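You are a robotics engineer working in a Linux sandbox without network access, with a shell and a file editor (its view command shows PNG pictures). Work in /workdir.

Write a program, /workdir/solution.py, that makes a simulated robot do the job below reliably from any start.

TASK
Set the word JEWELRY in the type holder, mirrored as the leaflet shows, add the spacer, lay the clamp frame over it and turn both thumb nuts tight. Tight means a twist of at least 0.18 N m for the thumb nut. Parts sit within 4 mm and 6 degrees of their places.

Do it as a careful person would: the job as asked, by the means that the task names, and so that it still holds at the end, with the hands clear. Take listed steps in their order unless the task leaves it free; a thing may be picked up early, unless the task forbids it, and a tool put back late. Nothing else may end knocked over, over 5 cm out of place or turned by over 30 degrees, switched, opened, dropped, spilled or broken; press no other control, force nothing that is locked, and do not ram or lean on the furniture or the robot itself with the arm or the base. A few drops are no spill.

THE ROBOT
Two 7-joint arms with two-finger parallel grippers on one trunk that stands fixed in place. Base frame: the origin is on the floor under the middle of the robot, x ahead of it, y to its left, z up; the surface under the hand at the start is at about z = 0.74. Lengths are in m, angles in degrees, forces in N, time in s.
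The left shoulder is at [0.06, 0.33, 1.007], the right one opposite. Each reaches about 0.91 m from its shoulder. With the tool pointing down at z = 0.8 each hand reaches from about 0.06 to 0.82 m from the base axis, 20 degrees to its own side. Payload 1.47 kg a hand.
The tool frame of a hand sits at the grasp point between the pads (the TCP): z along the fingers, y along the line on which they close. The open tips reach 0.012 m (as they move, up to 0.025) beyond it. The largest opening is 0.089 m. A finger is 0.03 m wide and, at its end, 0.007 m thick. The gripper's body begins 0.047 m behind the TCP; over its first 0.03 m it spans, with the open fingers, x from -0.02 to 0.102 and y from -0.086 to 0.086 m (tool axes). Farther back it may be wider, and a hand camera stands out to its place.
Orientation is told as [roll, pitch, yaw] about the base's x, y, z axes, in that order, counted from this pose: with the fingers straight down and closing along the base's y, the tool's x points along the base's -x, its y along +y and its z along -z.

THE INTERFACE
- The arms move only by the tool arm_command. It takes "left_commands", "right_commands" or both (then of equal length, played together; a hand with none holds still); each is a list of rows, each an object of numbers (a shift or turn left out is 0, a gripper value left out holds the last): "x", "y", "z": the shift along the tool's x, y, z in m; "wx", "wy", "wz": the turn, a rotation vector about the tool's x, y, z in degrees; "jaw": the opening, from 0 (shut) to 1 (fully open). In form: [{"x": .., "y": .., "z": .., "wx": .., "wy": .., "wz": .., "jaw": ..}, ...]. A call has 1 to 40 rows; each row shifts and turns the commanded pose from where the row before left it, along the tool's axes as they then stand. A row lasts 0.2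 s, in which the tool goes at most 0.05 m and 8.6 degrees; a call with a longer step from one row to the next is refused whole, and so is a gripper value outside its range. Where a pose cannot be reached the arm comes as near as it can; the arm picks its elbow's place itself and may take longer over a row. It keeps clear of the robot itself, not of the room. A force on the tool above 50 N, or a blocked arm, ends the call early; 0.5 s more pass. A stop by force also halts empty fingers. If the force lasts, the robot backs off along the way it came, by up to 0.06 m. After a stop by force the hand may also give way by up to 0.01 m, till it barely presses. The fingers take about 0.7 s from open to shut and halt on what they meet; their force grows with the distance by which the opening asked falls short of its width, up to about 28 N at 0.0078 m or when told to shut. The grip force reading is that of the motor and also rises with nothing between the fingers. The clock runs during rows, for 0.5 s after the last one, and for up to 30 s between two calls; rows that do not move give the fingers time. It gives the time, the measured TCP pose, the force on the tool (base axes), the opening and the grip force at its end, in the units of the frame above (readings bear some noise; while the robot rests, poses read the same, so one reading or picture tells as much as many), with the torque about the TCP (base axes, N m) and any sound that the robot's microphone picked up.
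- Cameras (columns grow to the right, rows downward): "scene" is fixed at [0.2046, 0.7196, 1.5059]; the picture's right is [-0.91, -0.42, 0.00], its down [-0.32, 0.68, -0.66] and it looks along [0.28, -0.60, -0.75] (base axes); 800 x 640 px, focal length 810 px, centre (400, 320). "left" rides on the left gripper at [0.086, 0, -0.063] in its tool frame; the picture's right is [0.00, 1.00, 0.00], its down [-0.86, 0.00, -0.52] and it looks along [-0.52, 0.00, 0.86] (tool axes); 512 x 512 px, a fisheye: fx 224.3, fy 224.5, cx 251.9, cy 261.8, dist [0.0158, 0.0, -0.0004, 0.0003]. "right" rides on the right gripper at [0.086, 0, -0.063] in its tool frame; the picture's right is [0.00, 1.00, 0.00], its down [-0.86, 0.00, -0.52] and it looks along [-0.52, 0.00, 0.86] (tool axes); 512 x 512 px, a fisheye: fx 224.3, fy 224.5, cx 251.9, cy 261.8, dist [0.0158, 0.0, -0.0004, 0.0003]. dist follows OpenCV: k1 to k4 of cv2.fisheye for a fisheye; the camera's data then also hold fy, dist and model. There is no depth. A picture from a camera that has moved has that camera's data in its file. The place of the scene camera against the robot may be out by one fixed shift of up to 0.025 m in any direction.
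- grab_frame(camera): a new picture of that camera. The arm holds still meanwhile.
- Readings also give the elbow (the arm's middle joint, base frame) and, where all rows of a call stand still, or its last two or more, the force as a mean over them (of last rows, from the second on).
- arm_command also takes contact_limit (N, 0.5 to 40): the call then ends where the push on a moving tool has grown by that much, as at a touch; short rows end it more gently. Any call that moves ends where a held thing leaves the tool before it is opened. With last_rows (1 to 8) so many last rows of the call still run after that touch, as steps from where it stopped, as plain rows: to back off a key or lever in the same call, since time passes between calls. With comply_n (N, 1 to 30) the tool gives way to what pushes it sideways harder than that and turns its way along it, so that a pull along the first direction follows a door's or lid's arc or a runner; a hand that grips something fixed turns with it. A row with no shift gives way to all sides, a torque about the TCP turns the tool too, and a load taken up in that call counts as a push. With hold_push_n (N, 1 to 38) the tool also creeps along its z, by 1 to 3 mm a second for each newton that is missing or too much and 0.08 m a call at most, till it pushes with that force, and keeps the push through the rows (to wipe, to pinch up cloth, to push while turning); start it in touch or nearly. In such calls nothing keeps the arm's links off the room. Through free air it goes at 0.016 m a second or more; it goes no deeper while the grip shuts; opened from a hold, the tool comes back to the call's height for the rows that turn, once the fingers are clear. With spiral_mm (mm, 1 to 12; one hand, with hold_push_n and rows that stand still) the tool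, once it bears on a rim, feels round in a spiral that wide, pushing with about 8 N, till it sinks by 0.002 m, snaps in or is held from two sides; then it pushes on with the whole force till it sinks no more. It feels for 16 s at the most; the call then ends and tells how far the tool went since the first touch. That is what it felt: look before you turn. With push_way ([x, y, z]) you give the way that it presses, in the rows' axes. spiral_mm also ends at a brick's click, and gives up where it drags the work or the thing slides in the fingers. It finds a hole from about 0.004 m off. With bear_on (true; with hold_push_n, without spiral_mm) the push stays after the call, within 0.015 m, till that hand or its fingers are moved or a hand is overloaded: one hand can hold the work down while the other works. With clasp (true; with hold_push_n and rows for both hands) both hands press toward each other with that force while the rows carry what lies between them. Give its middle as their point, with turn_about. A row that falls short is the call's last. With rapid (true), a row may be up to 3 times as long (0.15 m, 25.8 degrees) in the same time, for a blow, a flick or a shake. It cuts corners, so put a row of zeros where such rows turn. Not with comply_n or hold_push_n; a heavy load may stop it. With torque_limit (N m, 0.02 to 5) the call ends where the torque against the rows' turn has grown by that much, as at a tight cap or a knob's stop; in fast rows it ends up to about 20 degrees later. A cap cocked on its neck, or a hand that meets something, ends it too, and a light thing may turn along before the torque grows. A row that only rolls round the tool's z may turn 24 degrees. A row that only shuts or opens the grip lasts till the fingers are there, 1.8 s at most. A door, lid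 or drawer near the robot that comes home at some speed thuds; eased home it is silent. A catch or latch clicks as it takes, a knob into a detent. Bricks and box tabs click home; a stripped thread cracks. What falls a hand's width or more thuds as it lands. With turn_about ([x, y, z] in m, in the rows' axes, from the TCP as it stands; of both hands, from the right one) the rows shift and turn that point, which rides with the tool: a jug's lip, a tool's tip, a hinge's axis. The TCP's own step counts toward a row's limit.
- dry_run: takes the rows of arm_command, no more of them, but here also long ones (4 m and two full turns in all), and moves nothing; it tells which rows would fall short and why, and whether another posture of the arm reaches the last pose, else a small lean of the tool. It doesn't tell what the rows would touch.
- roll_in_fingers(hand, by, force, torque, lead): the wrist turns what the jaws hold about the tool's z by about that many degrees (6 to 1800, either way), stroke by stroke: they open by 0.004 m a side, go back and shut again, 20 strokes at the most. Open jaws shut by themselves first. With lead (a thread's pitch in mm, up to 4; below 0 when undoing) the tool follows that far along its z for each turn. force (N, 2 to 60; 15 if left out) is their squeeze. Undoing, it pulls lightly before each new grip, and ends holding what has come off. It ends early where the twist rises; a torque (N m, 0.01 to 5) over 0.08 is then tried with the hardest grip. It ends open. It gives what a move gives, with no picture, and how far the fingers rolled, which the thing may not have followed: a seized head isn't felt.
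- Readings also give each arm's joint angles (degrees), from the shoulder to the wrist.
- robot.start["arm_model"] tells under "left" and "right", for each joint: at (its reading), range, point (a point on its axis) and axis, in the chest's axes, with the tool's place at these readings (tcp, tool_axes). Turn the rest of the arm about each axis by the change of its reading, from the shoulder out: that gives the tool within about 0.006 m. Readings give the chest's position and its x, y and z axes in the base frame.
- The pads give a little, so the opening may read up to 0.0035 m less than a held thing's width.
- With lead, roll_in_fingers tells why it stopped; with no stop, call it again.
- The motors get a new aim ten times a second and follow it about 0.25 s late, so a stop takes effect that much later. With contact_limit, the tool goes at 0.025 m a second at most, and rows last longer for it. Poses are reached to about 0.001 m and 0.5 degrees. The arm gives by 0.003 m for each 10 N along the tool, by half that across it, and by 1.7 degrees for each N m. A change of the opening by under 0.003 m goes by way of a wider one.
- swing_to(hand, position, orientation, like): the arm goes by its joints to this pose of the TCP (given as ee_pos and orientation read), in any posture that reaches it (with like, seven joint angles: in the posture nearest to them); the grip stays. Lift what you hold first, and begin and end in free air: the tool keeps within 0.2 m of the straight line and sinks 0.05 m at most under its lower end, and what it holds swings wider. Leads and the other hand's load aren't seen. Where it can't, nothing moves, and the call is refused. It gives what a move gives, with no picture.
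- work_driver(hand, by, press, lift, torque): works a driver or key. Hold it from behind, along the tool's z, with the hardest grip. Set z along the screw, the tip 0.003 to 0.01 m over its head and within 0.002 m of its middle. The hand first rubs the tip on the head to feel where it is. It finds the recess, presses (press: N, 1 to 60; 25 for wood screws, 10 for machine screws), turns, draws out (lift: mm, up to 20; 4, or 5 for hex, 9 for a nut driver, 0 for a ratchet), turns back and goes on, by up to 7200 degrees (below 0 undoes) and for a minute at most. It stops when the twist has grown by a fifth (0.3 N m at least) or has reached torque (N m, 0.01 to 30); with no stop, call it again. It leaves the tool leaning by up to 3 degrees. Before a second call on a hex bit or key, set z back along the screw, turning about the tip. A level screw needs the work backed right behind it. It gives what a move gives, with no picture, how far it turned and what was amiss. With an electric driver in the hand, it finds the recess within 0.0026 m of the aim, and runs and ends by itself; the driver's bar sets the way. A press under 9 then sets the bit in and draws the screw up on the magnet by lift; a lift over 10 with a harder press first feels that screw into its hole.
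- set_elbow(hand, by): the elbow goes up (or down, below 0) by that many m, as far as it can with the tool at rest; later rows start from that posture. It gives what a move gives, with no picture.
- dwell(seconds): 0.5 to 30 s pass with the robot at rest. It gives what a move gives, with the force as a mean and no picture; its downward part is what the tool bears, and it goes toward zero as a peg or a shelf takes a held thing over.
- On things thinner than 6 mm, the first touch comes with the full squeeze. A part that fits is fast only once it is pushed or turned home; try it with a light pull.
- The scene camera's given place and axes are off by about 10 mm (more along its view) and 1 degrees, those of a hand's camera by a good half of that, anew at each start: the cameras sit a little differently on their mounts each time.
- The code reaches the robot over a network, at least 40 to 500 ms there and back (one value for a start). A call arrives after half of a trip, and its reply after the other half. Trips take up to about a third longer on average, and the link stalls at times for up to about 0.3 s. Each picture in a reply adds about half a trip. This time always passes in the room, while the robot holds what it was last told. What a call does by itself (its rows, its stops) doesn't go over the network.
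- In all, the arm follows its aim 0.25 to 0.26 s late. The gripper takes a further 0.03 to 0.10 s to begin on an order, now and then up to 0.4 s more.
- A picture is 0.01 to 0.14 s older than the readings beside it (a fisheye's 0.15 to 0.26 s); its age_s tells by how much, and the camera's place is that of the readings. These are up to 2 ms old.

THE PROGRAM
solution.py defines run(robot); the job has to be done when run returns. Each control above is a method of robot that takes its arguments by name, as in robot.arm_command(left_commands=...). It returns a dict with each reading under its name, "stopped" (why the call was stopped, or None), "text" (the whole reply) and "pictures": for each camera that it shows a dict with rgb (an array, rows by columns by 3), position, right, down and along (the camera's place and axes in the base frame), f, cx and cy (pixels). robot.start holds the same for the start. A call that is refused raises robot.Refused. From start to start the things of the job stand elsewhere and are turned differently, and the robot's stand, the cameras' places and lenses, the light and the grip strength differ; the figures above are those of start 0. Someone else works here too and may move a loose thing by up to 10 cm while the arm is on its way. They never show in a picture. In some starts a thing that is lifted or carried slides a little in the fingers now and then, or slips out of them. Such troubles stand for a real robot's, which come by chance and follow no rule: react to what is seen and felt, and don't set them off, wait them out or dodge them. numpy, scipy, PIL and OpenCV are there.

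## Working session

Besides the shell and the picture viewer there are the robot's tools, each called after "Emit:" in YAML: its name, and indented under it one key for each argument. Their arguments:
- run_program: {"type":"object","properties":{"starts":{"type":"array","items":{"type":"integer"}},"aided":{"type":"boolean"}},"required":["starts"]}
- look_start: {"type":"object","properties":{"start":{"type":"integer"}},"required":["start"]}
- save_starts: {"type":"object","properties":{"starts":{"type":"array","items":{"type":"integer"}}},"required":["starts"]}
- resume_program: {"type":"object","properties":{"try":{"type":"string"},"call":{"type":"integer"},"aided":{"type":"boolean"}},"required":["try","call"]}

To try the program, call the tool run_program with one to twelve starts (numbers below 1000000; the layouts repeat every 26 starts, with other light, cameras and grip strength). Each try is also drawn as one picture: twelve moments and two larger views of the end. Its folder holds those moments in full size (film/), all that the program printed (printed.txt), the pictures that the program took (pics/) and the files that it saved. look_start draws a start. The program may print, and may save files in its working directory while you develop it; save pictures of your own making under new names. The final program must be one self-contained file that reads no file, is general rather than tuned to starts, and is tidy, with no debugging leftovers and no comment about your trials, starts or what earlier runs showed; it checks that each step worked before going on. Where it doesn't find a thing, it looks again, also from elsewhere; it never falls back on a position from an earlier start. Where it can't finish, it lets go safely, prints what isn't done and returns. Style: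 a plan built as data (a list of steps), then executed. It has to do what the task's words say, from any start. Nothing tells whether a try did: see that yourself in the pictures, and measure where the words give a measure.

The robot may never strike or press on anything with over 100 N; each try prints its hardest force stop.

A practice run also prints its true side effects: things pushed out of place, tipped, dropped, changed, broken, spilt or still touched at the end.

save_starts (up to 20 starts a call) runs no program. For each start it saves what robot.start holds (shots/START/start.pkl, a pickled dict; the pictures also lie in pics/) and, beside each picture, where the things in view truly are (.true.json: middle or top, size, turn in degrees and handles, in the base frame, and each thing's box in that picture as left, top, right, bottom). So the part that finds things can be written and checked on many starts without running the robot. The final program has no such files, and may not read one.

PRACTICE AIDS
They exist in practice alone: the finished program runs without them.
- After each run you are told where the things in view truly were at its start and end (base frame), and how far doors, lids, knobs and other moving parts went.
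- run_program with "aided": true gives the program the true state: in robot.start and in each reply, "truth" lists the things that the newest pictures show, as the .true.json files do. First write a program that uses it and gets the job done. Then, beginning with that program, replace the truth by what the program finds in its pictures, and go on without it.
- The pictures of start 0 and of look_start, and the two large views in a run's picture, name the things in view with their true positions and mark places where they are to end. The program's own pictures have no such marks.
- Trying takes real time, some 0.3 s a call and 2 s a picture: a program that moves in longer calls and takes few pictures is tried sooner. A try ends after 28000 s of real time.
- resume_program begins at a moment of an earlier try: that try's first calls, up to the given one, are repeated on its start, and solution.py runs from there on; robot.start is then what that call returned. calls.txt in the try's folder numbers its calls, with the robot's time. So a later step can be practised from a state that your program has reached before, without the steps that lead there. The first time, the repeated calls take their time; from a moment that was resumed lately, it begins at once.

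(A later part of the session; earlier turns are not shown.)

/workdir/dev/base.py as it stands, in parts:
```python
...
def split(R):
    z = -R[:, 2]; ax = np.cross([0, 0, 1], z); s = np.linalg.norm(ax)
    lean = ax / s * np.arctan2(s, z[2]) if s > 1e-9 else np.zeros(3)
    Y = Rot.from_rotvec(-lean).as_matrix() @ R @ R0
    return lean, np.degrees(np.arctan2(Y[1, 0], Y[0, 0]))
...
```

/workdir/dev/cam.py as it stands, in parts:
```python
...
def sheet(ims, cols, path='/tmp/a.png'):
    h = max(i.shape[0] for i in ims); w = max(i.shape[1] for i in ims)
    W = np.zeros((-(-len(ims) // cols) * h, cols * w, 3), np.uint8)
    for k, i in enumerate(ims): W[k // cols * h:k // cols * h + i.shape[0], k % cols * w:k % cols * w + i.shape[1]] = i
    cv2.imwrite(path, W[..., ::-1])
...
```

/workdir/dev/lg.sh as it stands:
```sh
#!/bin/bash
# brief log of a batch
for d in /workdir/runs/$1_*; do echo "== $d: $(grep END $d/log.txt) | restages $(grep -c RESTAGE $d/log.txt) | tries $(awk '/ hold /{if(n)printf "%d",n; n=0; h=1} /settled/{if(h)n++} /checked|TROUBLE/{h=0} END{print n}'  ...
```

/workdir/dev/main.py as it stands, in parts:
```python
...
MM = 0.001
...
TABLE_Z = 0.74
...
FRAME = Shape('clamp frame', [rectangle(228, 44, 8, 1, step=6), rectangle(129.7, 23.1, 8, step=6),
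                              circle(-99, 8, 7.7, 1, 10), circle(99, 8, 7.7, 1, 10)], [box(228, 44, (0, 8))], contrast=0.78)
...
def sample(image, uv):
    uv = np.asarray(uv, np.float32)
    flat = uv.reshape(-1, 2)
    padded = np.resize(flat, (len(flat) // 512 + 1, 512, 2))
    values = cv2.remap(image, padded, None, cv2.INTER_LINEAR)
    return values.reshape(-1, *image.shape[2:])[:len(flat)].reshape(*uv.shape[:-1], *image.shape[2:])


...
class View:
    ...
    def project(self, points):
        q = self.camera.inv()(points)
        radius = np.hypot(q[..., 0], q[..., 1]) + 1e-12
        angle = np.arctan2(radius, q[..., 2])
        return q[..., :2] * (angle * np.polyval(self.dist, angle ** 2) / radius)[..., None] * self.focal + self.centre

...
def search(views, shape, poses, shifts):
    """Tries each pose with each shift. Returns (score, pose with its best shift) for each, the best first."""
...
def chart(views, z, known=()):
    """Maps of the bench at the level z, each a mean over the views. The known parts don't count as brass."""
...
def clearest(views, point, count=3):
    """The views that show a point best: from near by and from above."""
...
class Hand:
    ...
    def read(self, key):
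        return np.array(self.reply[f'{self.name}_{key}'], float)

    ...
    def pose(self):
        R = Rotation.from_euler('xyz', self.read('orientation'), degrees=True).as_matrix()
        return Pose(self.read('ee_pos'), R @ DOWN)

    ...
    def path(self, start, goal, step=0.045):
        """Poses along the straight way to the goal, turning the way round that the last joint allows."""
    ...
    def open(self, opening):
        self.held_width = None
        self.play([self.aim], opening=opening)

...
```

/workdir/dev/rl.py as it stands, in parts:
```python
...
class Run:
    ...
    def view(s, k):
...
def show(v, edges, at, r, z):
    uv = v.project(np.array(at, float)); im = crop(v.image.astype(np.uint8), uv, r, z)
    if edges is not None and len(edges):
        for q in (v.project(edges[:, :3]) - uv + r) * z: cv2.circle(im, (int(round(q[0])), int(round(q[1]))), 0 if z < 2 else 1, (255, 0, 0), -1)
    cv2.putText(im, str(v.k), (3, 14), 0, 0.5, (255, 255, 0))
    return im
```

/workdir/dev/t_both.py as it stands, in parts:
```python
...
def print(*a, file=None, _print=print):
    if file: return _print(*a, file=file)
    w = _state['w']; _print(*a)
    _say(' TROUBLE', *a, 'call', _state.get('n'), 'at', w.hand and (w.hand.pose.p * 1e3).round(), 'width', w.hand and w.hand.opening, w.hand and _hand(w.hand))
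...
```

Emit:
run_program:
  starts: [16,19,21,22,23,24]
  aided: true

```text
start 16: the program ran to its end; ended at 880 s after 602 calls; force stops 0; side effects: none; picture: runs/019_start16/film.png
truly, at the start (base frame, m): letter j type middle [0.541, 0.329, 0.752], turned -142.0 degrees; letter e type middle [0.754, 0.333, 0.752], turned 103.0 degrees; letter w type middle [0.465, 0.029, 0.753], turned -162.0 degrees; letter e type middle [0.403, 0.139, 0.753], turned -82.0 degrees; letter l type middle [0.69, -0.18, 0.752], turned -1.0 degrees; letter r type middle [0.435, 0.098, 0.752], turned -139.0 degrees; letter y type middle [0.665, -0.028, 0.752], turned 6.0 degrees; spacer middle [0.502, -0.086, 0.75], turned -116.0 degrees; clamp frame middle [0.675, -0.289, 0.756], turned 20.0 degrees; thumb nut middle [0.673, -0.084, 0.747], turned -84.0 degrees; thumb nut middle [0.722, -0.093, 0.747], turned -116.0 degrees; letter f type middle [0.554, 0.18, 0.76], turned -88.0 degrees; type holder middle [0.584, 0.0, 0.759], turned -90.0 degrees; ring box middle [0.564, -0.43, 0.757], turned -104.0 degrees; frame rest middle [0.675, -0.289, 0.746], turned -70.0 degrees; type board middle [0.614, 0.23, 0.744], turned -90.0 degrees
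truly, at the end (base frame, m): letter j type middle [0.584, -0.058, 0.766], turned -90.0 degrees; letter e type middle [0.583, -0.007, 0.766], turned -90.0 degrees; letter w type middle [0.585, -0.026, 0.766], turned -90.0 degrees; letter e type middle [0.584, -0.045, 0.766], turned -90.0 degrees; letter l type middle [0.584, 0.007, 0.766], turned -90.0 degrees; letter r type middle [0.584, 0.023, 0.766], turned -90.0 degrees; letter y type middle [0.584, 0.04, 0.766], turned -90.0 degrees; spacer middle [0.585, 0.046, 0.789], turned -88.0 degrees; clamp frame middle [0.675, -0.289, 0.756], turned 20.0 degrees; thumb nut middle [0.673, -0.084, 0.747], turned -84.0 degrees; thumb nut middle [0.722, -0.093, 0.747], turned -116.0 degrees; ring box middle [0.564, -0.43, 0.757], turned -104.0 degrees; ring pad middle [0.554, -0.515, 0.749], turned -95.0 degrees; ring box middle [0.559, -0.6, 0.757], turned -84.0 degrees; earring box middle [0.681, -0.425, 0.765], turned 97.0 degrees; earring pad middle [0.669, -0.51, 0.748], turned -86.0 degrees
Trying again: the part has slipped out of the fingers.
Trying again: the part has slipped out of the fingers.
Giving up: no spacer is to be found.
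Not done: set the spacer at place 8.
Not done: lay the clamp frame over the type.
Not done: tighten the right thumb nut.
Not done: tighten the left thumb nut.

start 19: the program ran to its end; ended at 1453 s after 711 calls; force stops 0; side effects: none; picture: runs/019_start19/film.png
truly, at the start (base frame, m): letter j type middle [0.749, 0.15, 0.752], turned -117.0 degrees; letter e type middle [0.48, 0.203, 0.752], turned -106.0 degrees; letter w type middle [0.624, 0.421, 0.753], turned -71.0 degrees; letter e type middle [0.774, 0.352, 0.752], turned -142.0 degrees; letter l type middle [0.386, 0.096, 0.752], turned 117.0 degrees; letter r type middle [0.754, 0.267, 0.752], turned -162.0 degrees; letter y type middle [0.681, 0.34, 0.76], turned 45.0 degrees; spacer middle [0.671, -0.273, 0.75], turned -70.0 degrees; clamp frame middle [0.594, -0.175, 0.756], turned -5.0 degrees; thumb nut middle [0.437, 0.009, 0.747], turned -177.0 degrees; thumb nut middle [0.493, -0.026, 0.747], turned 23.0 degrees; frame rest middle [0.594, -0.175, 0.746], turned -95.0 degrees; type holder middle [0.584, 0.05, 0.759], turned -90.0 degrees; letter f type middle [0.554, 0.23, 0.76], turned -88.0 degrees; ring box middle [0.564, -0.38, 0.757], turned -104.0 degrees; type board middle [0.614, 0.28, 0.744], turned -90.0 degrees
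truly, at the end (base frame, m): letter j type middle [0.584, -0.008, 0.766], turned -90.0 degrees; letter e type middle [0.584, 0.005, 0.766], turned -90.0 degrees; letter w type middle [0.584, 0.024, 0.766], turned -90.0 degrees; letter e type middle [0.584, 0.043, 0.766], turned -90.0 degrees; letter l type middle [0.584, 0.058, 0.766], turned -90.0 degrees; letter r type middle [0.584, 0.073, 0.766], turned -90.0 degrees; letter y type middle [0.584, 0.09, 0.766], turned -90.0 degrees; spacer middle [0.584, 0.106, 0.764], turned 90.0 degrees; clamp frame middle [0.585, 0.051, 0.766], turned 90.0 degrees; thumb nut middle [0.584, 0.149, 0.777], turned -44.0 degrees; thumb nut middle [0.584, -0.049, 0.777], turned 14.0 degrees; ring pad middle [0.554, -0.465, 0.749], turned -95.0 degrees; ring box middle [0.564, -0.38, 0.757], turned -104.0 degrees; ring box middle [0.559, -0.55, 0.757], turned -84.0 degrees; earring pad middle [0.669, -0.46, 0.748], turned -86.0 degrees; letter f type middle [0.554, 0.23, 0.76], turned -88.0 degrees
Trying again: the part has slipped out of the fingers.
Trying again: the part has slipped out of the fingers.
Trying again: the part has slipped out of the fingers.
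Trying again: the part has slipped out of the fingers.

start 21: the program ran to its end; ended at 860 s after 536 calls; force stops 0; side effects: none; picture: runs/019_start21/film.png
truly, at the start (base frame, m): letter j type middle [0.536, 0.276, 0.76], turned -48.0 degrees; letter e type middle [0.34, 0.083, 0.752], turned -57.0 degrees; letter w type middle [0.604, 0.351, 0.753], turned 6.0 degrees; letter e type middle [0.688, 0.069, 0.752], turned 0.0 degrees; letter l type middle [0.451, 0.005, 0.752], turned 112.0 degrees; letter r type middle [0.47, 0.358, 0.752], turned 1.0 degrees; letter y type middle [0.613, 0.029, 0.752], turned -31.0 degrees; spacer middle [0.622, -0.08, 0.75], turned -179.0 degrees; clamp frame middle [0.471, -0.265, 0.756], turned -23.0 degrees; thumb nut middle [0.645, -0.023, 0.747], turned 148.0 degrees; thumb nut middle [0.696, -0.077, 0.747], turned -5.0 degrees; frame rest middle [0.471, -0.265, 0.746], turned -113.0 degrees; type holder middle [0.534, 0.0, 0.759], turned -90.0 degrees; letter f type middle [0.504, 0.18, 0.76], turned -88.0 degrees; type board middle [0.564, 0.23, 0.744], turned -90.0 degrees; ring box middle [0.514, -0.43, 0.757], turned -104.0 degrees
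truly, at the end (base frame, m): letter j type middle [0.534, -0.058, 0.766], turned -90.0 degrees; letter e type middle [0.534, -0.007, 0.766], turned -90.0 degrees; letter w type middle [0.535, -0.026, 0.766], turned -90.0 degrees; letter e type middle [0.534, -0.045, 0.766], turned -90.0 degrees; letter l type middle [0.533, 0.007, 0.766], turned -90.0 degrees; letter r type middle [0.534, 0.023, 0.766], turned -90.0 degrees; letter y type middle [0.534, 0.041, 0.766], turned -90.0 degrees; spacer middle [0.535, 0.046, 0.789], turned -78.0 degrees; clamp frame middle [0.471, -0.265, 0.756], turned -23.0 degrees; thumb nut middle [0.645, -0.023, 0.747], turned 148.0 degrees; thumb nut middle [0.696, -0.077, 0.747], turned -5.0 degrees; ring box middle [0.514, -0.43, 0.757], turned -104.0 degrees; ring pad middle [0.504, -0.515, 0.749], turned -95.0 degrees; ring box middle [0.509, -0.6, 0.757], turned -84.0 degrees; earring box middle [0.631, -0.425, 0.765], turned 97.0 degrees; earring pad middle [0.619, -0.51, 0.748], turned -86.0 degrees
Trying again: the part has slipped out of the fingers.
Trying again: the part has slipped out of the fingers.
Trying again: the letter R is no longer where it was.
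Trying again: the part has slipped out of the fingers.
Giving up: no spacer is to be found.
Not done: set the spacer at place 8.
Not done: lay the clamp frame over the type.
Not done: tighten the right thumb nut.
Not done: tighten the left thumb nut.

start 22: the program ran to its end; ended at 1086 s after 774 calls; force stops 0; side effects: none; picture: runs/019_start22/film.png
truly, at the start (base frame, m): letter j type middle [0.61, -0.017, 0.752], turned 62.0 degrees; letter e type middle [0.604, 0.118, 0.76], turned -60.0 degrees; letter w type middle [0.491, 0.302, 0.753], turned 171.0 degrees; letter e type middle [0.652, -0.084, 0.752], turned 22.0 degrees; letter l type middle [0.329, 0.17, 0.752], turned -121.0 degrees; letter r type middle [0.414, -0.122, 0.752], turned 99.0 degrees; letter y type middle [0.545, 0.296, 0.752], turned -133.0 degrees; spacer middle [0.718, 0.062, 0.75], turned -152.0 degrees; clamp frame middle [0.514, -0.306, 0.756], turned -16.0 degrees; thumb nut middle [0.632, -0.164, 0.747], turned 24.0 degrees; thumb nut middle [0.699, -0.134, 0.747], turned 124.0 degrees; type holder middle [0.534, -0.05, 0.759], turned -90.0 degrees; frame rest middle [0.514, -0.306, 0.746], turned -106.0 degrees; letter f type middle [0.503, 0.116, 0.76], turned -83.0 degrees; type board middle [0.558, 0.172, 0.744], turned -85.0 degrees; letter p type middle [0.618, 0.178, 0.76], turned -84.0 degrees
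truly, at the end (base frame, m): letter j type middle [0.534, -0.108, 0.766], turned -90.0 degrees; letter e type middle [0.534, -0.057, 0.766], turned -90.0 degrees; letter w type middle [0.534, -0.076, 0.766], turned -90.0 degrees; letter e type middle [0.534, -0.095, 0.766], turned -90.0 degrees; letter l type middle [0.535, -0.043, 0.766], turned -90.0 degrees; letter r type middle [0.533, -0.027, 0.766], turned -90.0 degrees; letter y type middle [0.534, -0.01, 0.766], turned -90.0 degrees; spacer middle [0.533, 0.005, 0.764], turned -90.0 degrees; clamp frame middle [0.596, -0.051, 0.744], turned 88.0 degrees; thumb nut middle [0.42, -0.039, 0.747], turned 153.0 degrees; ring box middle [0.514, -0.48, 0.757], turned -104.0 degrees; ring pad middle [0.504, -0.565, 0.749], turned -95.0 degrees; frame rest middle [0.514, -0.306, 0.746], turned -106.0 degrees; earring box middle [0.631, -0.475, 0.765], turned 97.0 degrees; ring box middle [0.509, -0.65, 0.757], turned -84.0 degrees; earring pad middle [0.619, -0.56, 0.748], turned -86.0 degrees
Trying again: the letter E is no longer where it was.
Trying again: the part has slipped out of the fingers.
Trying again: the part has slipped out of the fingers.
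Trying again: the part has slipped out of the fingers.
Trying again: the part has slipped out of the fingers.
Trying again: no hand can take the clamp frame.
Trying again: no hand can take the clamp frame.
Trying again: no hand can take the clamp frame.
Trying again: no hand can take the clamp frame.
Trying again: no hand can take the clamp frame.
Trying again: no hand can take the clamp frame.
Trying again: no hand can take the clamp frame.
Trying again: no hand can take the clamp frame.
Trying again: no hand can take the clamp frame.
Trying again: no hand can take the clamp frame.
Trying again: no hand can take the clamp frame.
Trying again: no hand can take the clamp frame.
Giving up: stress limit.
Not done: lay the clamp frame over the type.
Not done: tighten the right thumb nut.
Not done: tighten the left thumb nut.

start 23: the program ran to its end; ended at 1384 s after 705 calls; force stops 0; side effects: none; picture: runs/019_start23/film.png
truly, at the start (base frame, m): letter j type middle [0.515, 0.365, 0.76], turned 84.0 degrees; letter e type middle [0.413, -0.001, 0.752], turned 78.0 degrees; letter w type middle [0.488, -0.105, 0.752], turned 31.0 degrees; letter e type middle [0.457, 0.106, 0.752], turned -38.0 degrees; letter l type middle [0.714, 0.282, 0.752], turned 95.0 degrees; letter r type middle [0.524, 0.296, 0.76], turned 55.0 degrees; letter y type middle [0.654, 0.156, 0.752], turned 48.0 degrees; spacer middle [0.381, 0.089, 0.75], turned -91.0 degrees; clamp frame middle [0.451, -0.244, 0.756], turned -3.0 degrees; thumb nut middle [0.366, -0.089, 0.747], turned -37.0 degrees; thumb nut middle [0.701, -0.002, 0.747], turned -25.0 degrees; type holder middle [0.534, 0.05, 0.759], turned -90.0 degrees; frame rest middle [0.451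, -0.244, 0.746], turned -93.0 degrees; letter f type middle [0.435, 0.266, 0.76], turned -78.0 degrees; type board middle [0.486, 0.325, 0.744], turned -80.0 degrees; letter p type middle [0.545, 0.335, 0.76], turned -79.0 degrees
truly, at the end (base frame, m): letter j type middle [0.534, -0.008, 0.766], turned -90.0 degrees; letter e type middle [0.534, 0.005, 0.766], turned -90.0 degrees; letter w type middle [0.533, 0.024, 0.766], turned -90.0 degrees; letter e type middle [0.533, 0.043, 0.766], turned -90.0 degrees; letter l type middle [0.534, 0.058, 0.766], turned -90.0 degrees; letter r type middle [0.534, 0.073, 0.766], turned -90.0 degrees; letter y type middle [0.533, 0.09, 0.766], turned -90.0 degrees; spacer middle [0.534, 0.106, 0.764], turned -90.0 degrees; clamp frame middle [0.505, -0.046, 0.772], turned 62.0 degrees; thumb nut middle [0.366, -0.089, 0.747], turned -37.0 degrees; thumb nut middle [0.701, -0.002, 0.747], turned -25.0 degrees; ring pad middle [0.504, -0.465, 0.749], turned -95.0 degrees; ring box middle [0.514, -0.38, 0.757], turned -104.0 degrees; ring box middle [0.509, -0.55, 0.757], turned -84.0 degrees; type board middle [0.486, 0.325, 0.744], turned -80.0 degrees; letter p type middle [0.545, 0.335, 0.76], turned -79.0 degrees
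Trying again: the part has slipped out of the fingers.
Trying again: the part has slipped out of the fingers.
Trying again: stopped in row 24 (left hand): the arm was blocked (arm near the robot's body); the commanded pose is now the measured one.
Trying again: the part has slipped out of the fingers.
Trying again: the part has slipped out of the fingers.
Giving up: no clamp frame is to be found.
Not done: lay the clamp frame over the type.
Not done: tighten the right thumb nut.
Not done: tighten the left thumb nut.

start 24: the program ran to its end; ended at 1742 s after 959 calls; force stops 0; side effects: none; picture: runs/019_start24/film.png
truly, at the start (base frame, m): letter j type middle [0.621, -0.153, 0.752], turned 93.0 degrees; letter e type middle [0.642, 0.021, 0.752], turned 64.0 degrees; letter w type middle [0.607, -0.077, 0.753], turned -136.0 degrees; letter e type middle [0.697, 0.185, 0.753], turned 8.0 degrees; letter l type middle [0.469, -0.028, 0.752], turned -177.0 degrees; letter r type middle [0.394, 0.114, 0.752], turned -73.0 degrees; letter y type middle [0.703, 0.043, 0.752], turned 65.0 degrees; spacer middle [0.405, -0.053, 0.75], turned 59.0 degrees; clamp frame middle [0.518, -0.341, 0.756], turned 1.0 degrees; thumb nut middle [0.557, -0.221, 0.747], turned 159.0 degrees; thumb nut middle [0.614, -0.234, 0.747], turned 55.0 degrees; letter f type middle [0.504, 0.13, 0.76], turned -88.0 degrees; type holder middle [0.534, -0.05, 0.759], turned -90.0 degrees; frame rest middle [0.518, -0.341, 0.746], turned -89.0 degrees; type board middle [0.564, 0.18, 0.744], turned -90.0 degrees; letter p type middle [0.624, 0.18, 0.76], turned -89.0 degrees
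truly, at the end (base frame, m): letter j type middle [0.534, -0.108, 0.766], turned -90.0 degrees; letter e type middle [0.534, -0.095, 0.766], turned -90.0 degrees; letter w type middle [0.533, -0.076, 0.766], turned -90.0 degrees; letter e type middle [0.534, -0.057, 0.766], turned -90.0 degrees; letter l type middle [0.534, -0.043, 0.766], turned -90.0 degrees; letter r type middle [0.534, -0.028, 0.766], turned -90.0 degrees; letter y type middle [0.534, -0.01, 0.766], turned -90.0 degrees; spacer middle [0.535, 0.005, 0.764], turned -90.0 degrees; clamp frame middle [0.556, -0.041, 0.772], turned 90.0 degrees; thumb nut middle [0.557, -0.221, 0.747], turned 159.0 degrees; thumb nut middle [0.614, -0.234, 0.747], turned 55.0 degrees; ring box middle [0.514, -0.48, 0.757], turned -104.0 degrees; ring pad middle [0.504, -0.565, 0.749], turned -95.0 degrees; frame rest middle [0.518, -0.341, 0.746], turned -89.0 degrees; earring box middle [0.631, -0.475, 0.765], turned 97.0 degrees; ring box middle [0.509, -0.65, 0.757], turned -84.0 degrees
Trying again: the part has slipped out of the fingers.
Trying again: the right hand finds no way.
Trying again: the part has slipped out of the fingers.
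Trying again: the part has slipped out of the fingers.
Trying again: the part has slipped out of the fingers.
Giving up: no clamp frame is to be found.
Not done: lay the clamp frame over the type.
Not done: tighten the right thumb nut.
Not done: tighten the left thumb nut.
```

```bash
cd /workdir/dev; ./lg.sh 019 150 1
```

```text
== /workdir/runs/019_start16:  879.8 END cpu 151 views 152 | restages 1 | tries 111111110
 212.9  FORCED DROP letter W [56.7 17.5 59.9] r[ 0.2 -0.4 -9.8]
== /workdir/runs/019_start19: 1453.1 END cpu 121 views 146 | restages 5 | tries 1111111111113111
 175.4  FORCED DROP letter E [10.4  2.2 59.6] r[ 0.2  0.  20. ]
== /workdir/runs/019_start21:  859.7 END cpu 115 views 127 | restages 1 | tries 111111110
 147.4  FORCED DROP letter J [83.   9.  60.4] r[ 0.1 -0.1 -7.2]
== /workdir/runs/019_start22: 1085.7 END cpu 122 views 185 | restages 16 | tries 111111111110
 168.7  TROUBLE Trying again: the letter E is no longer where it was. call 71 at [598. 126. 807.] width 0.0308
== /workdir/runs/019_start23: 1383.8 END cpu 154 views 156 | restages 6 | tries 1111111111110
 174.6  FORCED DROP letter J [64.   6.8 59.7] r[-0.1  0.  -5.5]
== /workdir/runs/019_start24: 1742.2 END cpu 186 views 217 | restages 10 | tries 11111111111111110
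 394.6  FORCED DROP letter L [-12.4  22.9  59.5] r[-0.2  0.1 21.8]
```

```bash
cd /workdir/dev; for s in 16 21; do sed -n '/FORCED DROP spacer/,$p' ../runs/019_start$s/log.txt | cut -c1-170 | head -14; echo; done; for s in 22 23 24; do sed -n '/FORCED DROP clamp/,$p' ../runs/019_start$s/log.txt | cut -c1-190 | head -12; echo; done
cat > /tmp/s6.py <<'EOF'
import sys; sys.path.insert(0,'/workdir/dev')
from rl import *
import re
ims=[]
for s,what,at,rad,z in ((16,'spacer',[0.585,0.046,0.789],50,3),(21,'spacer',[0.535,0.046,0.789],50,3),(22,'clamp',[0.596,-0.051,0.744],150,1),(23,'clamp',[0.505,-0.046,0.772],150,1),(24,'clamp',[0.556,-0.041,0.772],150,1)):
    r=Run(f'019_start{s}'); t=float(re.search(r'([\d.]+) +FORCED DROP '+what,open(r.dir+'/log.txt').read())[1])
    ks=[k for k,l in enumerate(r.log) if l['t']>t][:4]; print(s,ks,[x for x in r.view(ks[0]).truth if what in x['name']])
    ims+=[show(r.view(k),None,at,rad,z) for k in ks]
sheet(ims,4)
EOF
python3 /tmp/s6.py
```

```text
 547.8  FORCED DROP spacer [-45.7   0.8  59.8] r[-0.2  0.1  4. ]
 549.9  TROUBLE Trying again: the part has slipped out of the fingers. call 282 at [584.  56. 834.] width 0.0001 F[ 0.5 -0.6 -0.6] J[ 32  43   6  77  -5  60 -55]
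 551.1  WIDE LOOK
 562.4  survey [0. 0. 0.]
 605.9  checked 7 holder [583.9   0.3] -90.0 [([0.584, 0.0], -90.0)] | true off [ 0.1 -0.7 -0.5] dy-0 t0 view 97
 605.9 STEP set the spacer at place 8 call 318
 609.9  swing left F[0.1 1.  0.1] J[   3  -18  -20  132   -7   65 -104]
 616.9  WIDE LOOK
 631.8  inspect spacer -> none  view 103
 631.8  survey [0. 0. 0.]
 679.9    noted spacer m0.61 at [ 746.8 -232.1  749.5] y110 t176 | true off [-161.8  278.1   39.5] dy162 t0
 704.3  WIDE LOOK
 719.4  inspect spacer -> none  view 121
 719.4  survey [ 0.  -0.1 -0. ]

 645.2  FORCED DROP spacer [-45.1   1.3  59.8] r[-0.3  0.3 10.9]
 647.9  TROUBLE Trying again: the part has slipped out of the fingers. call 307 at [533.  55. 836.] width 0.0 F[-0.2 -0.3 -0.1] J[ 38  35   1  91  -1  54 -62]
 649.3  WIDE LOOK
 661.5  survey [0. 0. 0.]
 736.5  checked 7 holder [533.8   0.1] -89.9 [([0.534, 0.0], -90.0)] | true off [ 0.3  0.5 -0.5] dy-0 t0 view 102
 736.5 STEP set the spacer at place 8 call 343
 736.5  survey [0. 0. 0.]
 760.2  swing left F[-0.1  0.1  0.4] J[   7  -18  -25  132   -8   66 -103]
 779.9  survey [ 0.  -0.1 -0. ]
 838.6  TROUBLE Giving up: no spacer is to be found. call 394 at [442.  21. 879.] width 0.0886 F[ 0.3 -0.2  0.8] J[  29   10   10  120   -2   50 -159]
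 859.7  TROUBLE Not done: set the spacer at place 8. call 395 at None width None None
 859.7  TROUBLE Not done: lay the clamp frame over the type. call 395 at None width None None
 859.7  TROUBLE Not done: tighten the right thumb nut. call 395 at None width None None
 859.7  TROUBLE Not done: tighten the left thumb nut. call 395 at None width None None

 796.8  FORCED DROP clamp frame [16.7 27.6 73.4] r[-0.1  0.1 25.2]
 799.0  TROUBLE Trying again: the part has slipped out of the fingers. call 390 at [562. -66. 835.] width 0.0001 F[ 0.4 -0.8  0. ] J[ 17  27  12 103  -7  50 -83]
 800.2  WIDE LOOK
 810.4    noted clamp frame m1.07 at [672.2 539.9 743.6] y-16 t12 | true off [ -76.2 -590.9    0.4] dy104 t0
 816.9  checked 8 holder [533.9 -49.7] -90.0 [([0.534, -0.05], -90.0)] | true off [-0.9 -1.7 -0.6] dy-0 t0 view 109
 816.9 STEP lay the clamp frame over the type call 401
 825.6  WIDE LOOK
 836.4    noted clamp frame m0.78 at [626.7 160.9 765.4] y-84 t0 | true off [ -30.7 -211.9  -21.4] dy172 t0
 836.4  inspect clamp frame -> none  view 115
 844.0    noted clamp frame m0.98 at [753.2 540.4 745.8] y-20 t16 | true off [-157.2 -591.4   -1.8] dy108 t0
 844.0  WIDE LOOK
 854.9  inspect clamp frame -> none  view 121

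1170.1  FORCED DROP clamp frame [ 96.4 -26.8  71.6] r[ -0.   -0.1 -30.5]
1173.1  TROUBLE Trying again: the part has slipped out of the fingers. call 438 at [508. -45. 833.] width 0.0001 F[ 0.4 -0.2  0.7] J[  6  24  29 113 -15  47 -17]
1174.7  WIDE LOOK
1191.3  survey [0. 0. 0.]
1195.8  swing right F[-0.1  0.  -0.3] J[ -28   -1   65  122    1   58 -161]
1260.4  checked 8 holder [533.8  50.3] -89.9 [([0.534, 0.05], -90.0)] | true off [ 0.3 -0.7 -0.5] dy-0 t0 view 131
1260.4 STEP lay the clamp frame over the type call 476
1260.4  survey [0. 0. 0.]
1290.2  swing left F[-0.1 -0.6  0.9] J[   6  -19  -23  132   -8   65 -103]
1315.3  survey [ 0.  -0.1 -0. ]
1348.7  swing right F[ 0.3  0.4 -0.6] J[   1  -18  -19  132   -6   65 -104]
1373.9  TROUBLE Giving up: no clamp frame is to be found. call 528 at [440.  20. 881.] width 0.0888 F[ 0.7 -1.3  0. ] J[  27   10   12  120   -3   50 -158]

1549.2  FORCED DROP clamp frame [-8.7 14.3 73.1] r[0.2 0.  0.5]
1552.0  TROUBLE Trying again: the part has slipped out of the fingers. call 611 at [548. -42. 834.] width 0.0002 F[ 0.2  0.1 -0.1] J[ 23  27   9 104  -5  49 -56]
1553.5  WIDE LOOK
1568.1    noted clamp frame m1.03 at [568.9 498.  758.3] y177 t14 | true off [ -12.9 -539.    13.7] dy-87 t45
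1575.9  checked 8 holder [533.6 -50.2] -89.9 [([0.534, -0.05], -90.0)] | true off [ 1.5 -1.2 -0.5] dy-0 t0 view 180
1575.9 STEP lay the clamp frame over the type call 622
1587.5    noted clamp frame m0.66 at [867.3 407.7 777.2] y-85 t7 | true off [-311.3 -448.7   -5.2] dy175 t45
1587.5  WIDE LOOK
1602.8  inspect clamp frame -> none  view 186
1610.9  WIDE LOOK
1625.7  inspect clamp frame -> none  view 192
1625.7  survey [0. 0. 0.]

16 [81, 82, 83, 84] [{'name': 'spacer', 'centre': [0.585, 0.046, 0.789], 'size': [0.014, 0.027, 0.021], 'yaw': -88.0, 'tilt': 0, 'foot_top_z': [0.779, 0.8]}]
21 [86, 87, 88, 89] [{'name': 'spacer', 'centre': [0.535, 0.046, 0.789], 'size': [0.014, 0.027, 0.021], 'yaw': -78.0, 'tilt': 0, 'foot_top_z': [0.779, 0.8]}]
22 [105, 106, 107, 108] [{'name': 'clamp frame', 'centre': [0.596, -0.051, 0.744], 'size': [0.228, 0.044, 0.008], 'yaw': 88.0, 'tilt': 0, 'foot_top_z': [0.74, 0.748]}]
23 [115, 116, 117, 118] [{'name': 'clamp frame', 'centre': [0.505, -0.046, 0.772], 'size': [0.228, 0.044, 0.008], 'yaw': 62.0, 'tilt': 15, 'foot_top_z': [0.74, 0.803]}]
24 [176, 177, 178, 179] [{'name': 'clamp frame', 'centre': [0.556, -0.041, 0.772], 'size': [0.228, 0.044, 0.008], 'yaw': 90.0, 'tilt': 45, 'foot_top_z': [0.754, 0.791]}]
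```

View /tmp/a.png

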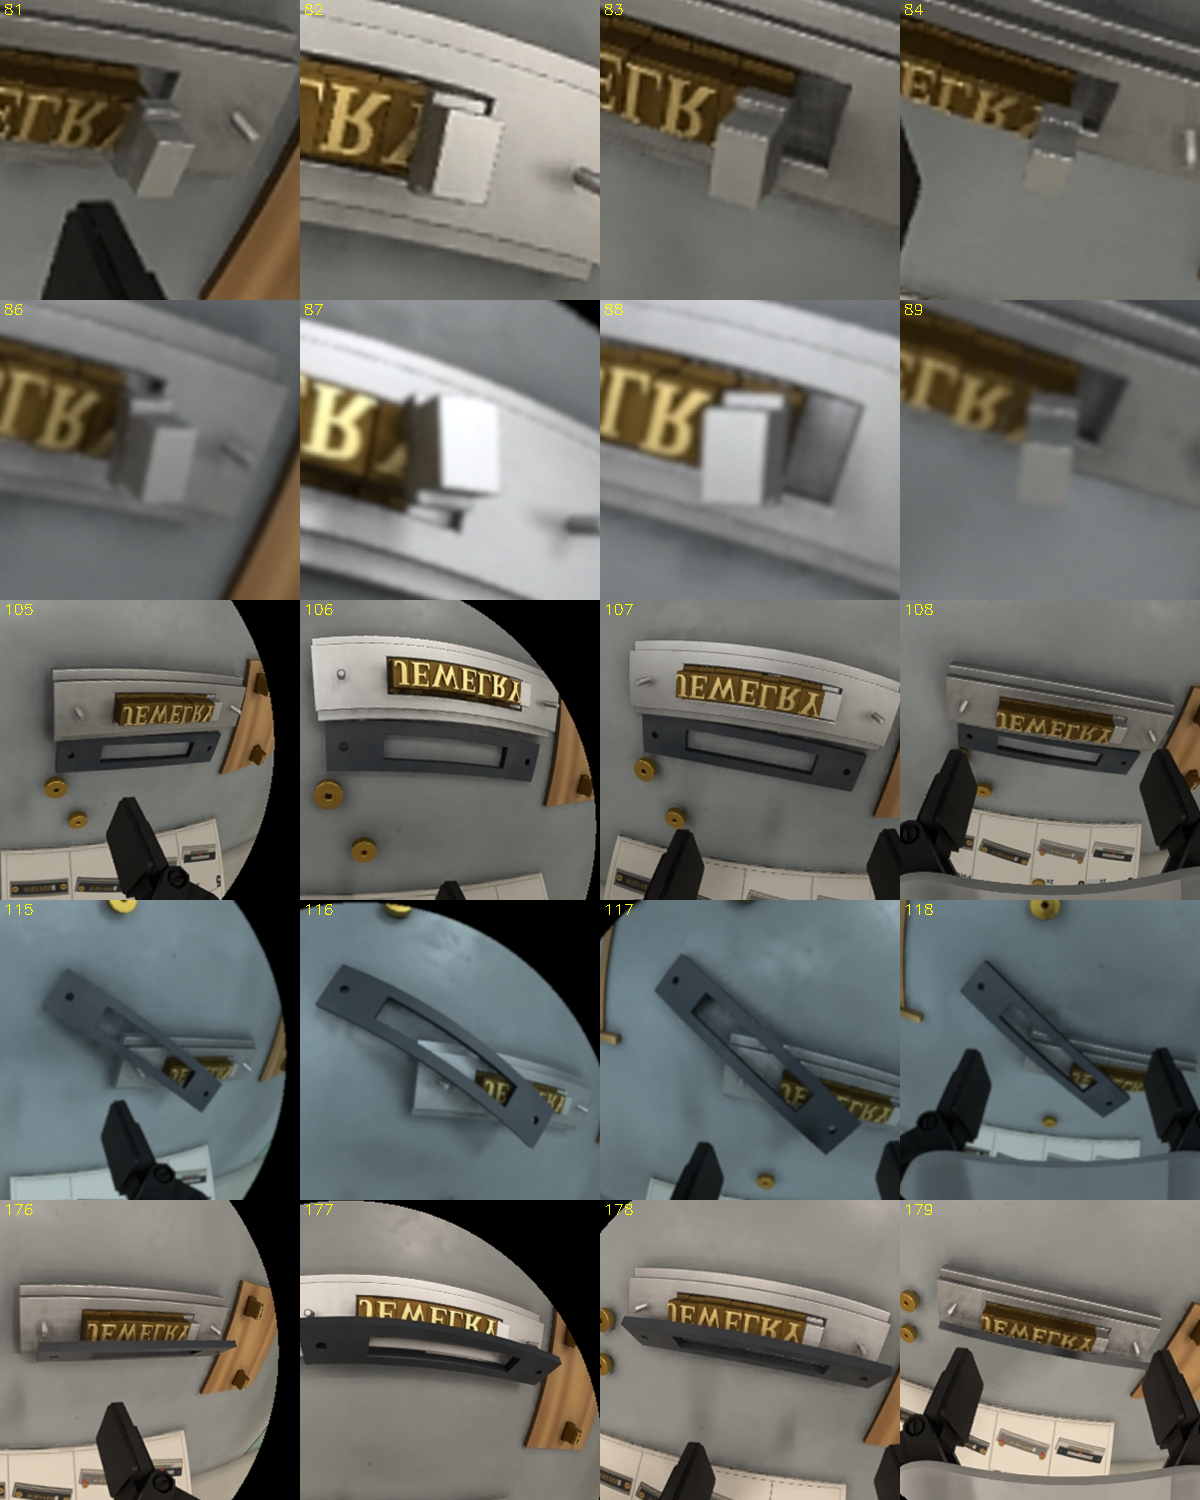

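```bash
cd /workdir/dev; cat > /tmp/s7.py <<'EOF'
import sys; sys.path.insert(0,'/workdir/dev')
from rl import *
ims=[]
for s,ks in ((22,range(105,109)),(23,range(115,119)),(24,range(176,180)),(16,range(20))):
    r=Run(f'019_start{s}'); V=[r.view(k) for k in ks]
    m=chart(V,TABLE_Z+0.025)
    ims.append(np.clip(160+m['light']*130,0,255).astype(np.uint8)[::-1,::-1])
cv2.imwrite('/tmp/a.png',np.vstack([np.hstack(ims[:2]),np.hstack(ims[2:])]))
pts=np.array([[x,y,8] for x in (-80,-40,0,40,80) for y in (-17,17)]+[[x,0,8] for x in (-80,80)])*MM
for name in sorted(glob.glob('/workdir/runs/01[349]_*')):
    r=Run(name.split('/')[-1]); n=[k for k,l in enumerate(r.log) if l['holder']][0]
    f=[t for t in r.view(n).loose if t.shape is FRAME][0]; V=clearest([r.view(k) for k in range(n)],f.middle)
    print(name[-11:],'%.2f'%f.merit,*[np.median(sample(v.tint,v.project(f.pose(pts))),0) for v in V])
EOF
timeout 500 python3 /tmp/s7.py
```

```text
013_start10 0.83 [-0.03 -0.06 -0.78] [-0.05 -0.08 -0.82] [-0.01 -0.07 -0.83]
013_start17 0.85 [-0.02 -0.06 -0.49] [-0.04 -0.08 -0.82] [-0.03 -0.08 -0.78]
013_start18 0.82 [-0.03 -0.07 -0.65] [-0.04 -0.07 -0.61] [-0.04 -0.07 -0.9 ]
/013_start2 0.85 [-0.02 -0.06 -0.58] [-0.04 -0.08 -0.87] [-0.03 -0.06 -0.73]
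013_start20 0.82 [ 0.   -0.05 -0.56] [-0.03 -0.07 -0.72] [-0.03 -0.06 -0.8 ]
/013_start3 0.68 [-0.03 -0.07 -0.55] [-0.04 -0.07 -0.89] [-0.02 -0.07 -0.74]
/013_start6 0.79 [-0.01 -0.04 -0.43] [-0.03 -0.07 -0.72] [-0.03 -0.06 -0.78]
/013_start7 0.89 [-0.03 -0.07 -0.63] [-0.04 -0.06 -0.71] [-0.04 -0.07 -0.94]
014_start11 0.84 [-0.01 -0.05 -0.55] [-0.03 -0.08 -0.69] [-0.03 -0.07 -0.86]
/014_start4 0.81 [-0.03 -0.06 -0.73] [-0.04 -0.06 -0.66] [-0.04 -0.08 -0.81]
/014_start8 0.82 [-0.02 -0.06 -0.6 ] [-0.03 -0.06 -0.89] [-0.03 -0.09 -0.87]
/014_start9 0.75 [-0.02 -0.07 -0.69] [-0.03 -0.06 -0.88] [-0.03 -0.07 -0.78]
019_start16 0.89 [-0.02 -0.06 -0.7 ] [-0.03 -0.07 -0.77] [-0.03 -0.07 -0.95]
019_start19 0.89 [-0.02 -0.07 -0.62] [-0.04 -0.07 -0.85] [-0.03 -0.07 -0.82]
019_start21 0.80 [ 0.   -0.05 -0.48] [-0.03 -0.07 -0.61] [-0.03 -0.08 -0.82]
019_start22 0.87 [-0.03 -0.06 -0.72] [-0.04 -0.08 -0.79] [-0.04 -0.07 -0.86]
019_start23 0.75 [-0.01 -0.05 -0.49] [-0.03 -0.07 -0.57] [-0.05 -0.07 -0.72]
019_start24 0.88 [-0.01 -0.05 -0.78] [-0.02 -0.06 -0.82] [-0.02 -0.07 -0.81]
```

View /tmp/a.png

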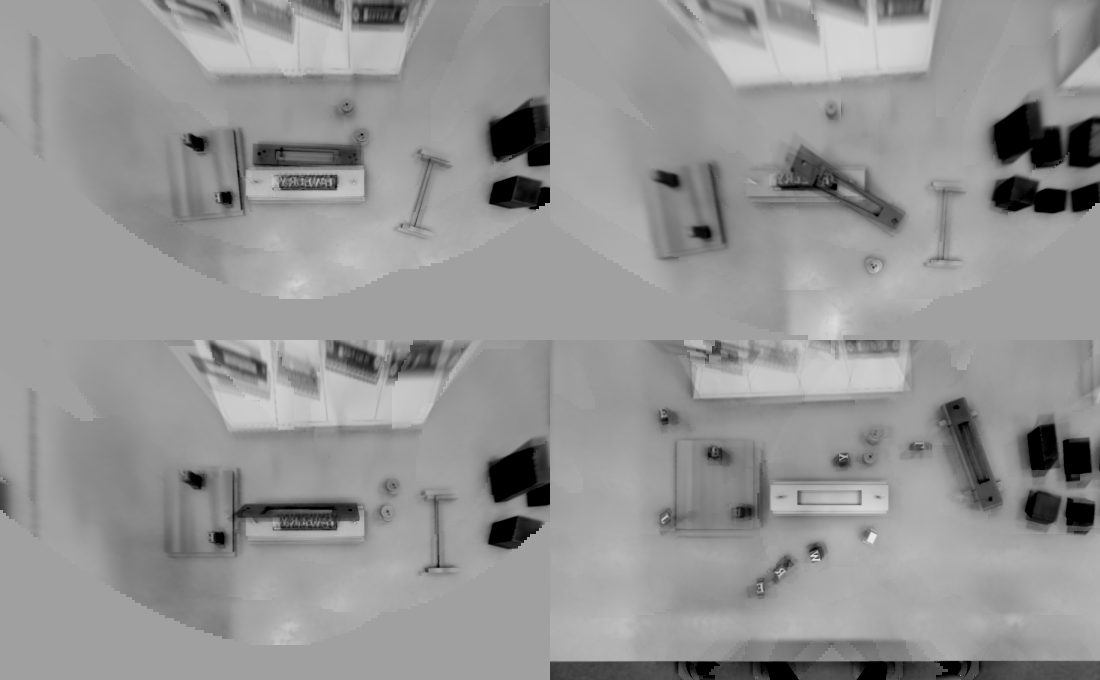

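```bash
cd /workdir/dev; ls; wc -l src/*.py; cat build.sh
```

```text
b1.py
b2.py
b3.py
b4.py
base.py
build.sh
c1.py
cal.pkl
cam.py
d1.py
d2.py
d3.py
d4.py
d5.py
d6.py
data.py
dims.py
dims2.py
e1.txt
ed.py
fit.py
g1.py
g2.py
glyph.py
glyphs.pkl
h1.py
h2.py
k1.py
last.py
lay.py
lg.sh
m1.py
main.py
mk_exp.py
mounts.pkl
o1.py
o2.py
o3.py
o4.py
r1.py
r2.py
rl.py
src
src_014_backup
t_both.py
t_collect.py
t_drop.py
t_exp.py
t_log.py
truth.py
v1.py
v2.py
v3.py
   16 src/00_head.py
  127 src/10_geometry.py
  118 src/20_parts.py
   95 src/25_gripper.py
  305 src/30_vision.py
  228 src/35_things.py
  195 src/40_hand.py
   66 src/45_moves.py
  383 src/50_work.py
   47 src/60_plan.py
 1580 total
#!/bin/bash
cd /workdir/dev; cat src/*.py > main.py; cat main.py $1 > ../solution.py
```

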